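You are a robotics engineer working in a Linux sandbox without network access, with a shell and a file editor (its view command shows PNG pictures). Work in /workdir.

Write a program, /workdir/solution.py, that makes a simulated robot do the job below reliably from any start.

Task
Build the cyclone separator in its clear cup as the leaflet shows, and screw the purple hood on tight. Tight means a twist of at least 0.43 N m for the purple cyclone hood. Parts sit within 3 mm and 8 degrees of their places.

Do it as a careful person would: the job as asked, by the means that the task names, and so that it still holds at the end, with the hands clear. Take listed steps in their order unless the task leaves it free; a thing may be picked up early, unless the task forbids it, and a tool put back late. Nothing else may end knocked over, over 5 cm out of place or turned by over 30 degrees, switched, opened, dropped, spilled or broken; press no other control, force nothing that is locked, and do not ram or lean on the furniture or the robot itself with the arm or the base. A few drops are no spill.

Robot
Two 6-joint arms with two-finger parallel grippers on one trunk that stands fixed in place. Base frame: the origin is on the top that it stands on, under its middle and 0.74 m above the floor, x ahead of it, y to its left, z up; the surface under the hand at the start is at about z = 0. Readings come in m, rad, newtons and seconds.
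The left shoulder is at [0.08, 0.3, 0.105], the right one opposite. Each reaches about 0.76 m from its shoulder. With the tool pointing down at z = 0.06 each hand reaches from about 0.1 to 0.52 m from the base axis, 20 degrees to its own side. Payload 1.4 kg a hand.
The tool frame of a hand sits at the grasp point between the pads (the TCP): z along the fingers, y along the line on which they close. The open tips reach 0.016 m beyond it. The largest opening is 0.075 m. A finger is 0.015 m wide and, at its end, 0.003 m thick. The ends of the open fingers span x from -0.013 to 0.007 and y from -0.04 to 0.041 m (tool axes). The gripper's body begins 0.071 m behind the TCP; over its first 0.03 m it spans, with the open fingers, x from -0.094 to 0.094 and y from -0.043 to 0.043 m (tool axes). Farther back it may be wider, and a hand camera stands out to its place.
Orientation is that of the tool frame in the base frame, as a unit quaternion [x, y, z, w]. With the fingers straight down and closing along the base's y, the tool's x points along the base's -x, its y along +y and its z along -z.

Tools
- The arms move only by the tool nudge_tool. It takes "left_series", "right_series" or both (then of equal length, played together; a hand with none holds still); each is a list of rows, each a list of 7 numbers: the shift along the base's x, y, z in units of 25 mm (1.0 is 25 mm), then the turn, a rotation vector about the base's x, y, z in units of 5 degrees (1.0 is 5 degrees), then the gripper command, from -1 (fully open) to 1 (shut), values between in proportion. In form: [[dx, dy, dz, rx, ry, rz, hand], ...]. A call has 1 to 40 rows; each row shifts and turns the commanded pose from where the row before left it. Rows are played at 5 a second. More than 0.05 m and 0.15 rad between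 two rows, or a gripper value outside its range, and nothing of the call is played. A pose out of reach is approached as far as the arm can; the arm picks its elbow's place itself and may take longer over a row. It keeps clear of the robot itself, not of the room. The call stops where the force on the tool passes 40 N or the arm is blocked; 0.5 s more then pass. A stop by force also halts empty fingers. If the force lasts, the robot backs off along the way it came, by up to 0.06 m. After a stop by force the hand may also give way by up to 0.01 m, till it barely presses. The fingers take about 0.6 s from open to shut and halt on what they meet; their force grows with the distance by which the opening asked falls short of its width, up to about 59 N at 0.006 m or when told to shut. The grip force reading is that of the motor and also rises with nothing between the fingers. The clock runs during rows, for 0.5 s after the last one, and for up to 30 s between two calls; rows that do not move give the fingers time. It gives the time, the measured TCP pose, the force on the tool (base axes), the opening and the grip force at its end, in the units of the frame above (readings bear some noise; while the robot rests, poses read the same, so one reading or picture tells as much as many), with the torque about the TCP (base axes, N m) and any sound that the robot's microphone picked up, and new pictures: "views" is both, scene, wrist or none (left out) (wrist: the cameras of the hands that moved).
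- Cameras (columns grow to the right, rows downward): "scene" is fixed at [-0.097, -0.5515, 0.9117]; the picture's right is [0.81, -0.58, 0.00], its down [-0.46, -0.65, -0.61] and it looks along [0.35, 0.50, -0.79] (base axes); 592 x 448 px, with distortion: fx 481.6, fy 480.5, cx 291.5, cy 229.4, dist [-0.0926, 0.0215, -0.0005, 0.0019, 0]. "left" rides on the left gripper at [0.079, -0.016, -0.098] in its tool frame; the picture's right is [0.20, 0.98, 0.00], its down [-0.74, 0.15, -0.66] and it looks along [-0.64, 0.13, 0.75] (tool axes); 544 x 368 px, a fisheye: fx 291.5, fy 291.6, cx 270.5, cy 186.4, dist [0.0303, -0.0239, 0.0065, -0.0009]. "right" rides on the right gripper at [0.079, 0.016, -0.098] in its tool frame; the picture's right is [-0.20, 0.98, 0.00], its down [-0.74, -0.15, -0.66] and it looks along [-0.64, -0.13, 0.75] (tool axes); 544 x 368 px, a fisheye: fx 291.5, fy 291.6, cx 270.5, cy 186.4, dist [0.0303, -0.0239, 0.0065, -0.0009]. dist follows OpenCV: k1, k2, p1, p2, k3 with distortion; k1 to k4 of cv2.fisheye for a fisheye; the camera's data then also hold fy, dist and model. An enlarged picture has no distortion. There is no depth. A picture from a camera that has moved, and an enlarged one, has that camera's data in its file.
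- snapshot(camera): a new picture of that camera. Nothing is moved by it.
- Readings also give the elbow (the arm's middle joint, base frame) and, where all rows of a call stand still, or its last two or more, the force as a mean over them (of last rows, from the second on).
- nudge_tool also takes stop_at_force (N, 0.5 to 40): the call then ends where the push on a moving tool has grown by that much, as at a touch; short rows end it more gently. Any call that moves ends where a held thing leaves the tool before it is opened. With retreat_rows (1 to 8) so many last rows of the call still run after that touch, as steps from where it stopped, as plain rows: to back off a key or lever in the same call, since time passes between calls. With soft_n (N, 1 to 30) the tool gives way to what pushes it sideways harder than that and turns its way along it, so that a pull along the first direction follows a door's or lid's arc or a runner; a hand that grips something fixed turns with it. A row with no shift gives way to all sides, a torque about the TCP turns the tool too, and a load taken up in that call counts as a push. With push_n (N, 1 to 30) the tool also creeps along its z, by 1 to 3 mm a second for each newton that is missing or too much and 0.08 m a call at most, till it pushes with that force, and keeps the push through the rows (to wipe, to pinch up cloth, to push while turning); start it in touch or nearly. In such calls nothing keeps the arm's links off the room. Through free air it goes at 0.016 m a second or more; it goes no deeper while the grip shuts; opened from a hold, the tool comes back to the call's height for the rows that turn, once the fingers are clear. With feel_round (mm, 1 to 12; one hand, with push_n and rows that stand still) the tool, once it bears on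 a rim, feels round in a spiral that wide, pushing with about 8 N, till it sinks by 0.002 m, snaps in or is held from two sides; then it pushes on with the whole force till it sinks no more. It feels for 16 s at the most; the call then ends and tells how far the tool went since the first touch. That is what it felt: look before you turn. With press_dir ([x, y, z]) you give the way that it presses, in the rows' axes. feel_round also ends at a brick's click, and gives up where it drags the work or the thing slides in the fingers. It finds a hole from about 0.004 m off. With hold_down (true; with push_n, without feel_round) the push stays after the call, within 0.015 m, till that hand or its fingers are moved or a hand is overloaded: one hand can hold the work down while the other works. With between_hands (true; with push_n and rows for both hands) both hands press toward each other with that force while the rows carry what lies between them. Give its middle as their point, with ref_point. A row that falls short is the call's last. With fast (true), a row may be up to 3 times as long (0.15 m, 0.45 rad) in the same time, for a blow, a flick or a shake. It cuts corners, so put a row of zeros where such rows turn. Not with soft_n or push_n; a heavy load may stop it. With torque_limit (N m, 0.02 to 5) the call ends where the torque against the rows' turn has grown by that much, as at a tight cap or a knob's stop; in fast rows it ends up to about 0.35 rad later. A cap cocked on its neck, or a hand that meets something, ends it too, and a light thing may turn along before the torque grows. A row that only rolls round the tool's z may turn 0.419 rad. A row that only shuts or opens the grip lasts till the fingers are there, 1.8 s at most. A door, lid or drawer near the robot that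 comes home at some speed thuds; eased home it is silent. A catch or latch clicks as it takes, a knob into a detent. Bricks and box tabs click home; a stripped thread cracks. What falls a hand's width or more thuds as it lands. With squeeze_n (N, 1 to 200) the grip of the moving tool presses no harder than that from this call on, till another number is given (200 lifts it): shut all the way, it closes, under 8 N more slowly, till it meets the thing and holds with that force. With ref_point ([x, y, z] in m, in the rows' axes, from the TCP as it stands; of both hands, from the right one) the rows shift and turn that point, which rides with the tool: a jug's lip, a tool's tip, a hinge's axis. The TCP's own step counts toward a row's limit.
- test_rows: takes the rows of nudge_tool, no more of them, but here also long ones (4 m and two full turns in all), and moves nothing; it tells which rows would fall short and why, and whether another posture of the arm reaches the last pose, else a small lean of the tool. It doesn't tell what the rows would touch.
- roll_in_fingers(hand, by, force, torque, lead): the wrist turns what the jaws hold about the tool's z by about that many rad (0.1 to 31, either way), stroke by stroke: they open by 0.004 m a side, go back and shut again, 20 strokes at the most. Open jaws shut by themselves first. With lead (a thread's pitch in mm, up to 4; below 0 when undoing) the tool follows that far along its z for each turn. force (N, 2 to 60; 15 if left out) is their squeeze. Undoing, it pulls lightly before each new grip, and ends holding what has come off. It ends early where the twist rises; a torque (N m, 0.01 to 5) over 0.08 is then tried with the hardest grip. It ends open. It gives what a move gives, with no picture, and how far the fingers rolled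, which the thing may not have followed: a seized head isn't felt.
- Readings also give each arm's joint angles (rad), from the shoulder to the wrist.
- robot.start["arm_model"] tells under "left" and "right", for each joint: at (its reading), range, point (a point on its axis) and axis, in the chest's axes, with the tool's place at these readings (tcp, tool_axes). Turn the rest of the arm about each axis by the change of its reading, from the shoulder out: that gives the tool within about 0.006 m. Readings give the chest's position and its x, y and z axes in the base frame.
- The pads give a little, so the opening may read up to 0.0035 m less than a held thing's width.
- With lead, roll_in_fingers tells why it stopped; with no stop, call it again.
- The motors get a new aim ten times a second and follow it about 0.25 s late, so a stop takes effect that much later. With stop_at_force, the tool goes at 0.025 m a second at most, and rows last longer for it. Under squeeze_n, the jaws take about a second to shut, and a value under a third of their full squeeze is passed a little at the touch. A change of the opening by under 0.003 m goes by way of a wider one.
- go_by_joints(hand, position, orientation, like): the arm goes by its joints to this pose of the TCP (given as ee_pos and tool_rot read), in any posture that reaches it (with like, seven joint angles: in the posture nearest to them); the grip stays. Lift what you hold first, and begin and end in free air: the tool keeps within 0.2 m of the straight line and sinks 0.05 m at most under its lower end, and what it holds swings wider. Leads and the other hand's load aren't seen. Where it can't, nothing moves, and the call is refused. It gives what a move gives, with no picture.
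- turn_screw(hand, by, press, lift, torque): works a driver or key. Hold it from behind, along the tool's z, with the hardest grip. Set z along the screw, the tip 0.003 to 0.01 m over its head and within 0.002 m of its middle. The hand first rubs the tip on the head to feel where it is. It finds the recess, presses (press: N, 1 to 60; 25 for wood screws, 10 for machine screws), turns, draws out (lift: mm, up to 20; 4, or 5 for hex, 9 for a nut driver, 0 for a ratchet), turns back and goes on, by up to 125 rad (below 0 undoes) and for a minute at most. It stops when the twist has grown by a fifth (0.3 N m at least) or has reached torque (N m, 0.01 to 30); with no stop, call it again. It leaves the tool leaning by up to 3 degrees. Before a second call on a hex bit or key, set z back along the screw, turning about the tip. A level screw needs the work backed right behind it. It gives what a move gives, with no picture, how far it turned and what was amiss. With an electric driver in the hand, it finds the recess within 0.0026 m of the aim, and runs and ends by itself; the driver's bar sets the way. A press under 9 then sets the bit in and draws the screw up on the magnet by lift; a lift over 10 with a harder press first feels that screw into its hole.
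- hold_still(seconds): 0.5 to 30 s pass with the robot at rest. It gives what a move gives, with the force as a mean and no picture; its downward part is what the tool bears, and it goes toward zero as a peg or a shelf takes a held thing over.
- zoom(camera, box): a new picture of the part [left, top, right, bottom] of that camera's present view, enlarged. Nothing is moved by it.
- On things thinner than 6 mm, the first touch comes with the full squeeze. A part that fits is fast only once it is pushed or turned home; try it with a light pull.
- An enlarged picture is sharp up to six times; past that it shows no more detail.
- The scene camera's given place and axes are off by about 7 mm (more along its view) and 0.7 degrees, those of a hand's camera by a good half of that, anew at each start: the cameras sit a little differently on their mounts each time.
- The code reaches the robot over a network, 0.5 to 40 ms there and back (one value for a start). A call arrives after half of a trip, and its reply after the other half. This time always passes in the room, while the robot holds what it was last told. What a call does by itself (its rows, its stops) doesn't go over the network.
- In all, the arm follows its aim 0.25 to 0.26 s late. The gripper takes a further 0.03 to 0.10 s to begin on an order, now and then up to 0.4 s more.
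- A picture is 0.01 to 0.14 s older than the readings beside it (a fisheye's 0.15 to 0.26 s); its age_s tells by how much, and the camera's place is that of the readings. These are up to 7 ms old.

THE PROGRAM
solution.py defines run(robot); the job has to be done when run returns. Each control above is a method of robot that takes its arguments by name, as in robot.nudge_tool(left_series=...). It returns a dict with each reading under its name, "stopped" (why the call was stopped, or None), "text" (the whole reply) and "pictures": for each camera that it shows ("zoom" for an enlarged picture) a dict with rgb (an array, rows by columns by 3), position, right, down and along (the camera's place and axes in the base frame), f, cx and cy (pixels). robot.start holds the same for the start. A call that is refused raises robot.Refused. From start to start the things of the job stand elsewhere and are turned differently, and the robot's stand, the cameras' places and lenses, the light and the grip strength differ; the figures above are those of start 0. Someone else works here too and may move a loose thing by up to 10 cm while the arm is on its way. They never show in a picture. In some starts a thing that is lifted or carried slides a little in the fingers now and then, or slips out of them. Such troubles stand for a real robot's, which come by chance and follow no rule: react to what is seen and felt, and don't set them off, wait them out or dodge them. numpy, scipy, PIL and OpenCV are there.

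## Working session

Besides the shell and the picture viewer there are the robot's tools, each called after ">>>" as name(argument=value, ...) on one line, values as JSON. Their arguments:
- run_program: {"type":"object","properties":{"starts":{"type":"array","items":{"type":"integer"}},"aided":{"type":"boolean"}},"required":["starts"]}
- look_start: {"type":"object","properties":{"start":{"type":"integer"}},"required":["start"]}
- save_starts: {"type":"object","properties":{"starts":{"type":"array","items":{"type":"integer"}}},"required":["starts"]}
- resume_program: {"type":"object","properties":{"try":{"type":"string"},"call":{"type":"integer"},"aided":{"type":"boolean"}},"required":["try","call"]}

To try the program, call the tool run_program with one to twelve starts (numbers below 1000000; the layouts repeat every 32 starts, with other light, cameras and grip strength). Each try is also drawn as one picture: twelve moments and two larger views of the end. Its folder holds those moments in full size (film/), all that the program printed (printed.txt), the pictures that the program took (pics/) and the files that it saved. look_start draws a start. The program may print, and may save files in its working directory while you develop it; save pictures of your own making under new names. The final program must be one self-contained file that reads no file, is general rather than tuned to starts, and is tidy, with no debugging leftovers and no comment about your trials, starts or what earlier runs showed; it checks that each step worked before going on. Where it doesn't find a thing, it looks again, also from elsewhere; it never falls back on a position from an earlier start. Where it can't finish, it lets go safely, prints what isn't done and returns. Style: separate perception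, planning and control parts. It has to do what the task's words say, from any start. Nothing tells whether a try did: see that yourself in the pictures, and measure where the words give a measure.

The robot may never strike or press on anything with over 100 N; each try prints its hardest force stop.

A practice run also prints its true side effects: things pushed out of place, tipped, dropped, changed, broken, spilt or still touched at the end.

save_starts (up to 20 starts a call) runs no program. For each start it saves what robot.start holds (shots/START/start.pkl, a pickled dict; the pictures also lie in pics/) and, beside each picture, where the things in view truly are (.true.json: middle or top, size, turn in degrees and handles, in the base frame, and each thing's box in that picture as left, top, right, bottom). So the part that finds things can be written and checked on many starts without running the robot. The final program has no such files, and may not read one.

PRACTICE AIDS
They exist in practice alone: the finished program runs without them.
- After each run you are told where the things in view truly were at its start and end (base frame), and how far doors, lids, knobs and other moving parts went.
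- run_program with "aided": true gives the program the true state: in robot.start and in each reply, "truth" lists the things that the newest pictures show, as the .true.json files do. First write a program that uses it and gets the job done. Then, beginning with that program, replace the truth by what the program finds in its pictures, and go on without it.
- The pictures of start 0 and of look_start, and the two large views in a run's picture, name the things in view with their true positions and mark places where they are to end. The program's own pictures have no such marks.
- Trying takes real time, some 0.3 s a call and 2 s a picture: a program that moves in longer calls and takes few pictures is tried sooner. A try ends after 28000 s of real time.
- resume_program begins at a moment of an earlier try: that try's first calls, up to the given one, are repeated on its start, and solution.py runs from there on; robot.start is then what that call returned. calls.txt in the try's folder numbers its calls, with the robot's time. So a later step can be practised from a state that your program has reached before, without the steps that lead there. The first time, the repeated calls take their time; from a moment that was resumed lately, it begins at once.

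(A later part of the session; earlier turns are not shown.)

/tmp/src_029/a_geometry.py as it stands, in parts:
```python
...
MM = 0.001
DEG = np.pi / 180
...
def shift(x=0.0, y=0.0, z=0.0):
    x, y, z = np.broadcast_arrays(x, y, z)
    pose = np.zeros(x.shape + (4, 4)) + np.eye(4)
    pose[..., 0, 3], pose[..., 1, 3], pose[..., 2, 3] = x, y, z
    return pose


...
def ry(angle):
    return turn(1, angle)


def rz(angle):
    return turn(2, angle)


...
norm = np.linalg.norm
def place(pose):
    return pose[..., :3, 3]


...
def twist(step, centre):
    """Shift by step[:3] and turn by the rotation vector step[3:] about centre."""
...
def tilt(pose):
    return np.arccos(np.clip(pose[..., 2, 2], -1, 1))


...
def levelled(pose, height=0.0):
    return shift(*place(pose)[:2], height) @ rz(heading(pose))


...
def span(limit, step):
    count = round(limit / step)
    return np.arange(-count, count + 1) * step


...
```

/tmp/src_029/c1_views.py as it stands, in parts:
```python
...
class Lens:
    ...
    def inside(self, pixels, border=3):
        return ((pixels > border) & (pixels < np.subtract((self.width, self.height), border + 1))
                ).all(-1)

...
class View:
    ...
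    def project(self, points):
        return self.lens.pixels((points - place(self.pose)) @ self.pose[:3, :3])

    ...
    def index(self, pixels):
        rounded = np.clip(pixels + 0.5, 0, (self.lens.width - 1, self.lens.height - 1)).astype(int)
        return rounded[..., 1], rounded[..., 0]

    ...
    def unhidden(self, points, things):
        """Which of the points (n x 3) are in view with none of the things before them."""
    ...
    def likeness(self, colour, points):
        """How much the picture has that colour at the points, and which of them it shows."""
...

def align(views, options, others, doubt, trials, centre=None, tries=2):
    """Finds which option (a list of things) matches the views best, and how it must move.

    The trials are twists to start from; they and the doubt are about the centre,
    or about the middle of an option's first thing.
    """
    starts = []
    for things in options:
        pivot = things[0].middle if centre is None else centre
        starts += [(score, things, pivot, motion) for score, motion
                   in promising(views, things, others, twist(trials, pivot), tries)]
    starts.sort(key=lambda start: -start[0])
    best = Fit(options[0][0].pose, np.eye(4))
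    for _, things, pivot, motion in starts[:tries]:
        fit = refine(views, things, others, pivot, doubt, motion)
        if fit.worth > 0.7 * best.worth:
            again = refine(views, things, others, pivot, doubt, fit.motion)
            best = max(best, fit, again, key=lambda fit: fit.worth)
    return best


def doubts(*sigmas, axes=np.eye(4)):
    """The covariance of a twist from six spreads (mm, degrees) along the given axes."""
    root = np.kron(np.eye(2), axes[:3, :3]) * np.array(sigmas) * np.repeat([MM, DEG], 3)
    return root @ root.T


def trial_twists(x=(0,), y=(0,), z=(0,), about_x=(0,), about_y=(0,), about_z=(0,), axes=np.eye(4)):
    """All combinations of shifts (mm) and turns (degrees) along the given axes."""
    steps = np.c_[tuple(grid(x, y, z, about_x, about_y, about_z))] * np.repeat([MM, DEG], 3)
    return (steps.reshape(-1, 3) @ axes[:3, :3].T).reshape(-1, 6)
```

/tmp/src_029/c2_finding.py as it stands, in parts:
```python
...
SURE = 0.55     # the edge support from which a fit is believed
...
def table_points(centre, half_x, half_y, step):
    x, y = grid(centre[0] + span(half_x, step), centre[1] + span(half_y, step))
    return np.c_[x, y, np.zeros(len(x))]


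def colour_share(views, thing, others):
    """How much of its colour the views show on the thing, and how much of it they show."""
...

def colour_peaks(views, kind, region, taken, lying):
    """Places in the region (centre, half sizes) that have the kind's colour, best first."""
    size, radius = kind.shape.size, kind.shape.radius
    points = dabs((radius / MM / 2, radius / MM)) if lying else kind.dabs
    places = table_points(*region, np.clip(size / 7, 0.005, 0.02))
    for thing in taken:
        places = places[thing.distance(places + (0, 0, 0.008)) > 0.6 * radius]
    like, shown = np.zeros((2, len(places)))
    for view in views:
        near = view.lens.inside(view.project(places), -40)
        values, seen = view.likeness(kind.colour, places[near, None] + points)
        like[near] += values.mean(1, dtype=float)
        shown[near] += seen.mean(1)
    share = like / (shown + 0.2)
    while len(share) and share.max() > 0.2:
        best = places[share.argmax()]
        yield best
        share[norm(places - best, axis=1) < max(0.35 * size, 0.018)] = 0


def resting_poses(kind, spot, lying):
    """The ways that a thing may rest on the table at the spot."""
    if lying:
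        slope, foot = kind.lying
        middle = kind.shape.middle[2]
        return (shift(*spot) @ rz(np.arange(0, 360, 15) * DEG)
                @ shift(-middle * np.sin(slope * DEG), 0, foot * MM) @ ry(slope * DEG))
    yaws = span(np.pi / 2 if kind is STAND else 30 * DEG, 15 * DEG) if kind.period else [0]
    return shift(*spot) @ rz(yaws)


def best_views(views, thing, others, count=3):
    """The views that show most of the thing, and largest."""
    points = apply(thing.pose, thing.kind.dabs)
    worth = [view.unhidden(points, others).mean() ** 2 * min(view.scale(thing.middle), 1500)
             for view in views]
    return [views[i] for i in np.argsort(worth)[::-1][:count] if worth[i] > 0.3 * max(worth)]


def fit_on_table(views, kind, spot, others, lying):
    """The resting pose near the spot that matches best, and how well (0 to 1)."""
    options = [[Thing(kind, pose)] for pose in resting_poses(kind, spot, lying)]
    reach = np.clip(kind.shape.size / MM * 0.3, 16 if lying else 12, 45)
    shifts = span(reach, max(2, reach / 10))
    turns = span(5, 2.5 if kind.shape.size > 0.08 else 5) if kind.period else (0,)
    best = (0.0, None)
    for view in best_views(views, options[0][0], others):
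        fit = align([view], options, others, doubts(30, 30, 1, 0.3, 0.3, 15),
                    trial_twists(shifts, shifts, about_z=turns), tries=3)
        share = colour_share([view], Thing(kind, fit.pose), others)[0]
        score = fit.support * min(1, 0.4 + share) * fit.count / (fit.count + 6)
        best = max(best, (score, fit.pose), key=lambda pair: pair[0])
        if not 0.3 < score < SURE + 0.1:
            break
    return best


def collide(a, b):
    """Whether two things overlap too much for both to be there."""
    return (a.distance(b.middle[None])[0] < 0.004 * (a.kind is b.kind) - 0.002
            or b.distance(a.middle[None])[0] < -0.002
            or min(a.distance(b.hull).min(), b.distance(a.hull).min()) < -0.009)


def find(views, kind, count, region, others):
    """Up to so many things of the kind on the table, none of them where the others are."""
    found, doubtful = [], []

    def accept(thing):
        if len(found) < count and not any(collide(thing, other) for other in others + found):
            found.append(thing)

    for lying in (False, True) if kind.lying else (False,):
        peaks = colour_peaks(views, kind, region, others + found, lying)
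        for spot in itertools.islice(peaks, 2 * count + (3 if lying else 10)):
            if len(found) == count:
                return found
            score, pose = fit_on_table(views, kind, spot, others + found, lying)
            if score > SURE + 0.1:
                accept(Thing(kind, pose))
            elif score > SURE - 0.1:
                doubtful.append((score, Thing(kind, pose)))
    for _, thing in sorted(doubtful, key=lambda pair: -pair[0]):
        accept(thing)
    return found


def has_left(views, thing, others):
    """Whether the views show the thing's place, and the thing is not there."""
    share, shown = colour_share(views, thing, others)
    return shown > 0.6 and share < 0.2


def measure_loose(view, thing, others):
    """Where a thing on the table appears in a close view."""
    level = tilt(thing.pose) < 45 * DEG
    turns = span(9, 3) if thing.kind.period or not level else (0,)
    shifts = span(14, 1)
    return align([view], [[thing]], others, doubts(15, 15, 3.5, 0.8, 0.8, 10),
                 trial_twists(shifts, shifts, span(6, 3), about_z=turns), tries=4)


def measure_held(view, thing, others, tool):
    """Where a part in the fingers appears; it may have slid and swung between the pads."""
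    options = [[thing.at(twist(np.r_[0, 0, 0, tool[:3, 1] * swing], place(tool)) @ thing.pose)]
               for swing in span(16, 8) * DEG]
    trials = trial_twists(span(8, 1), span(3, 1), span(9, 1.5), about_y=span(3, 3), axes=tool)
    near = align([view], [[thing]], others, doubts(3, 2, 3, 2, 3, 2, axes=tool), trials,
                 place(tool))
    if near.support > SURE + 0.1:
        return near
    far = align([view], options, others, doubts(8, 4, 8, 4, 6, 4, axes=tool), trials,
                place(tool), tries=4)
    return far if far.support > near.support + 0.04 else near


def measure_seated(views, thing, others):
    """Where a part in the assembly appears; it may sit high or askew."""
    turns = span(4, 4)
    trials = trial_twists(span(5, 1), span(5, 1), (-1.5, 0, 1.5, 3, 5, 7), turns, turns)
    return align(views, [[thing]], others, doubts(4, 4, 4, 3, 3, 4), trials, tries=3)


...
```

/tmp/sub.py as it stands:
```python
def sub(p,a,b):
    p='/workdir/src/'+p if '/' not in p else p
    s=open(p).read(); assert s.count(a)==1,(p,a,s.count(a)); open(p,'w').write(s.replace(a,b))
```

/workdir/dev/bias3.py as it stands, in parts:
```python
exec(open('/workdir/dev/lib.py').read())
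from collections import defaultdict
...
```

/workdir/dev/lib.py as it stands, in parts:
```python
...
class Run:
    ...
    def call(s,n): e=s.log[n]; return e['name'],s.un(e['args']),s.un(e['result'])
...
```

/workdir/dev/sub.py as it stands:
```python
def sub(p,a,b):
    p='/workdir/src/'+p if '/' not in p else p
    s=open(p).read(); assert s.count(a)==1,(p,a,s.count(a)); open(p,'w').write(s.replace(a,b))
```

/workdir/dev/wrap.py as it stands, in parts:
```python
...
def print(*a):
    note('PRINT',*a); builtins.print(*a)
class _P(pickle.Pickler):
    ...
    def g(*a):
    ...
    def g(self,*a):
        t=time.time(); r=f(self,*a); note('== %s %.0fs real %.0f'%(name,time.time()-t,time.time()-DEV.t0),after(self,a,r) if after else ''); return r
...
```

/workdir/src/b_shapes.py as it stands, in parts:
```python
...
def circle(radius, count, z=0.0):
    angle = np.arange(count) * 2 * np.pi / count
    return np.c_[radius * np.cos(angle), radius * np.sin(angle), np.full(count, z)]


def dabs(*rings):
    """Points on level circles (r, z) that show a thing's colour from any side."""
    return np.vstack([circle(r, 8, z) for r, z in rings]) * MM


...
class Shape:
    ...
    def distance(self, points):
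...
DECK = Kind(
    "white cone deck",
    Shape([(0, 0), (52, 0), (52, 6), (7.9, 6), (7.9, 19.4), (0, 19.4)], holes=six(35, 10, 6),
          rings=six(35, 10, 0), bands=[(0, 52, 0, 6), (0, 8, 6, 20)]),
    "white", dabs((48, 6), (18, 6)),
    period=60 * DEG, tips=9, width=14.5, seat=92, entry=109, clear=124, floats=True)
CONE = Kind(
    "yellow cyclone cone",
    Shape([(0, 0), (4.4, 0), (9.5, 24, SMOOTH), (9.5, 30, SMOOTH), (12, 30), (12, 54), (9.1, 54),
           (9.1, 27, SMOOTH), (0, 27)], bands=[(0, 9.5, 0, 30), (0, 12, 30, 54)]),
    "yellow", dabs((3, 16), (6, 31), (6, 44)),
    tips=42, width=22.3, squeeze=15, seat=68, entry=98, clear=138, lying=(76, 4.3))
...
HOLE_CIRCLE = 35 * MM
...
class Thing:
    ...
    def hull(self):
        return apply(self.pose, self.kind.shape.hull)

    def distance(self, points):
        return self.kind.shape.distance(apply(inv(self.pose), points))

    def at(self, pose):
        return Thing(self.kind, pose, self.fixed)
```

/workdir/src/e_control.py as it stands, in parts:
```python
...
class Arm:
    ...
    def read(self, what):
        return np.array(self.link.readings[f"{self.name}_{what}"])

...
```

```bash
cd /workdir; python3 - <<'E'
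exec(open('dev/sub.py').read())
s=open('src/c2_finding.py').read()
a=s.index('def colour_peaks'); b=s.index('def resting_poses')
s=s[:a]+'''def colour_peaks(views, visible, kind, places, points):
    """The places round which the points have the kind's colour, best first.

    For each view, visible tells which of the places it is to be asked about.
    """
    like, shown = np.zeros((2, len(places)))
    for view, near in zip(views, visible):
        values, seen = view.likeness(kind.colour, places[near, None] + points)
        like[near] += values.mean(1, dtype=float)
        shown[near] += seen.mean(1)
    share = like / (shown + 0.2)
    while len(share) and share.max() > 0.2:
        best = places[share.argmax()]
        yield best
        share[norm(places - best, axis=1) < max(0.35 * kind.shape.size, 0.018)] = 0


def peaks_on_table(views, kind, region, taken, lying):
    """Where in the region (centre, half sizes) a thing of the kind may stand or lie."""
    radius = kind.shape.radius
    places = table_points(*region, np.clip(kind.shape.size / 7, 0.005, 0.02))
    for thing in taken:
        places = places[thing.distance(places + (0, 0, 0.008)) > 0.6 * radius]
    visible = [view.lens.inside(view.project(places), -40) for view in views]
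    return colour_peaks(views, visible, kind, places,
                        dabs((radius / MM / 2, radius / MM)) if lying else kind.dabs)


def perches(kind, centre, others):
    """Places near the centre where the middle of a fallen part may have come to rest."""
    step = np.clip(kind.shape.size / 5, 0.007, 0.012)
    places = np.vstack([table_points(centre, 0.14, 0.14, step) + (0, 0, z)
                        for z in np.arange(0.01, 0.2, step)])
    away = np.min([places[:, 2], *(thing.distance(places) for thing in others)], 0)
    return places[(away > -0.004) & (away < 0.9 * kind.shape.size)]


def peaks_on_perches(views, kind, places, others):
    """The places that have a colour which none of the known things accounts for."""
    radius, middle = kind.shape.radius, kind.shape.middle
    alike, visible = [thing for thing in others if thing.kind is kind], []
    for view in views:
        rays = places - place(view.pose)
        beyond = places + 0.15 * rays / norm(rays, axis=1, keepdims=True)
        visible.append(view.unhidden(places + middle / 2, others) & view.unhidden(beyond, alike))
    points = 0.6 * radius * np.vstack([np.eye(3), -np.eye(3)]) if kind.lying else kind.dabs - middle
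    return colour_peaks(views, visible, kind, places, points)


'''+s[b:]
s=s.replace('''def best_views(''','''def tumbled_poses(kind, middle):
    """The ways that a fallen part may be turned; flat ones are taken to keep their top up."""
    step, steepest = (15 * DEG, np.pi) if kind.lying else (9 * DEG, 45 * DEG)
    spins = span(22.5 * DEG, 20 * DEG) if kind.period else [0]
    turns = [rz(yaw) @ ry(slope) @ rz(spin - yaw)
             for slope in np.arange(0, steepest + DEG, step) for spin in spins
             for yaw in np.arange(0, 2 * np.pi, step / (np.sin(slope) + 1e-3))]
    return shift(*middle) @ np.array(turns) @ shift(*-kind.shape.middle)


def best_views(''')
s=s.replace('''        share = colour_share([view], Thing(kind, fit.pose), others)[0]
        score = fit.support * min(1, 0.4 + share) * fit.count / (fit.count + 6)
        best = max(best, (score, fit.pose), key=lambda pair: pair[0])
''','''        score = credibility(view, kind, fit, others)
        best = max(best, (score, fit.pose), key=lambda pair: pair[0])
''')
s=s.replace('''def fit_on_table(''','''def credibility(view, kind, fit, others):
    """From 0 to 1, how well both the edges and the colour bear a fit out."""
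    share = colour_share([view], Thing(kind, fit.pose), others)[0]
    return fit.support * min(1, 0.4 + share) * fit.count / (fit.count + 6)


def fit_on_table(''')
s=s.replace('''def find(views, kind, count, region, others):''','''def find(views, kind, count, region, others, least=SURE - 0.1):''')
s=s.replace("peaks = colour_peaks(views, kind, region, others + found, lying)","peaks = peaks_on_table(views, kind, region, others + found, lying)")
s=s.replace("            elif score > SURE - 0.1:\n","            elif score > least:\n")
s=s.replace('''def has_left(''','''def find_fallen(view, kind, middle, others):
    """The part near that place in a close view, however it is turned; None if there is none."""
    options = [[Thing(kind, pose)] for pose in tumbled_poses(kind, middle)]
    shifts = span(16, 2)
    trials = trial_twists(shifts, shifts, span(15, 15), axes=view.pose)
    fit = align([view], options, others, doubts(15, 15, 15, 15, 15, 15), trials, tries=1, kept=10)
    thing = Thing(kind, fit.pose)
    free = not any(collide(thing, other) for other in others) and thing.hull[:, 2].min() > -0.008
    return thing if free and credibility(view, kind, fit, others) > SURE else None


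def has_left(''')
a=s.index('def measure_loose'); b=s.index('def measure_held')
s=s[:a]+'''def measure_loose(view, thing, others):
    """Where a loose part appears in a close view; a long one may be the other way round."""
    level = tilt(thing.pose) < 45 * DEG
    turns = span(9, 3) if thing.kind.period or not level else (0,)
    shifts = span(14, 1)
    poses = [thing.pose]
    if thing.kind.lying:
        poses.append(thing.pose @ twist((0, 0, 0, 0, np.pi, 0), thing.kind.shape.middle))
    fits = [align([view], [[thing.at(pose)]], others, doubts(15, 15, 3.5, 0.8, 0.8, 10),
                  trial_twists(shifts, shifts, span(6, 3), about_z=turns), tries=4)
            for pose in poses]
    return max(fits, key=lambda fit: fit.support + 0.02 * (fit is fits[0])
               + 0.03 * (tilt(fit.pose) < 45 * DEG))


'''+s[b:]
open('src/c2_finding.py','w').write(s)
sub('c1_views.py','def align(views, options, others, doubt, trials, centre=None, tries=2):','def align(views, options, others, doubt, trials, centre=None, tries=2, kept=0):')
sub('c1_views.py','in starts[:tries]:','in starts[:kept or tries]:')
E
cat > dev/flip.py <<'E'
exec(open('/workdir/dev/lib.py').read())
from collections import defaultdict
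S=defaultdict(list); E=[]; T=[]
for rn in sys.argv[1:]:
  R=Run(rn)
  for e in R.log:
    if e['name']=='measure_loose':
        _,(v,t,o),r=R.call(e['n'])
        if t.kind.lying and r.support>0.55:
            f=measure_loose(v,t.at(t.pose@twist((0,0,0,0,np.pi,0),t.kind.shape.middle)),o); 
            sh=span(14,1); g=align([v],[[t.at(t.pose@twist((0,0,0,0,np.pi,0),t.kind.shape.middle))]],o,doubts(15,15,3.5,.8,.8,10),trial_twists(sh,sh,span(6,3)),tries=4)
            S[t.kind.name].append(r.support-g.support)
    if e['name']=='measure_seated':
        _,(vs,t,o),r=R.call(e['n'])
        if t.kind is CONE and r.support>0.5:
            deck=[x for x in o if x.kind is DECK and x.fixed]
            if not deck or place(t.pose)[2]<0.05: continue
            T.append(credibility(vs[0],CONE,r,o))
            o2=o+[t.at(r.pose)]
            for h in circle(HOLE_CIRCLE,6):
                P=levelled(deck[0].pose,0.068)@shift(*h)
                if min(norm(place(x.pose)-place(P)) for x in o2)>0.015:
                    f=measure_seated(vs,Thing(CONE,P),o2); E.append((f.support,credibility(vs[0],CONE,f,o2),norm(place(f.pose)-place(P))*1000))
for k,v in S.items(): print(k,np.percentile(v,[0,10,50,100]).round(2))
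E=np.array(E); print('empty seats',len(E),np.percentile(E[:,:2],[50,90,99,100],axis=0).round(2).T,E[np.argsort(-E[:,1])[:4]],'true',np.percentile(T,[0,5,50]).round(2))
E
time python3 dev/flip.py 29.96 29.97 29.99 29.100 29.105 29.108
```

```text
grey dust tube [0.37 0.4  0.46 0.49]
yellow cyclone cone [0.43 0.47 0.51 0.58]
small pleated cartridge [-0.02 -0.02 -0.02  0.01]
empty seats 90 [[0.31 0.42 0.53 0.58]
 [0.12 0.17 0.3  0.43]] [[ 0.475  0.426  9.567]
 [ 0.523  0.288  9.554]
 [ 0.398  0.244  3.415]
 [ 0.32   0.236 11.252]] true [0.61 0.67 0.74]
real	0m51.969s
user	1m1.451s
sys	0m1.583s
```

```bash
cd /workdir; ls; wc -l src/*.py; cat build.sh
```

```text
__pycache__
build.sh
dev
dump.py
mk.sh
mont.py
notes.sh
old
pics
runs
shots
show.py
solution.py
src
start0
   226 src/a_geometry.py
   317 src/b_shapes.py
   326 src/c1_views.py
   307 src/c2_finding.py
   384 src/d_planning.py
   229 src/e_control.py
   324 src/f_scouting.py
   246 src/g_job.py
  2359 total
#!/bin/bash
cd /workdir; cat src/[a-g]*.py > solution.py
if [ "$1" != final ]; then cat dev/wrap.py >> solution.py; [ -n "$2" ] && cat "$2" >> solution.py; fi
python3 -m py_compile solution.py && wc -l solution.py
```

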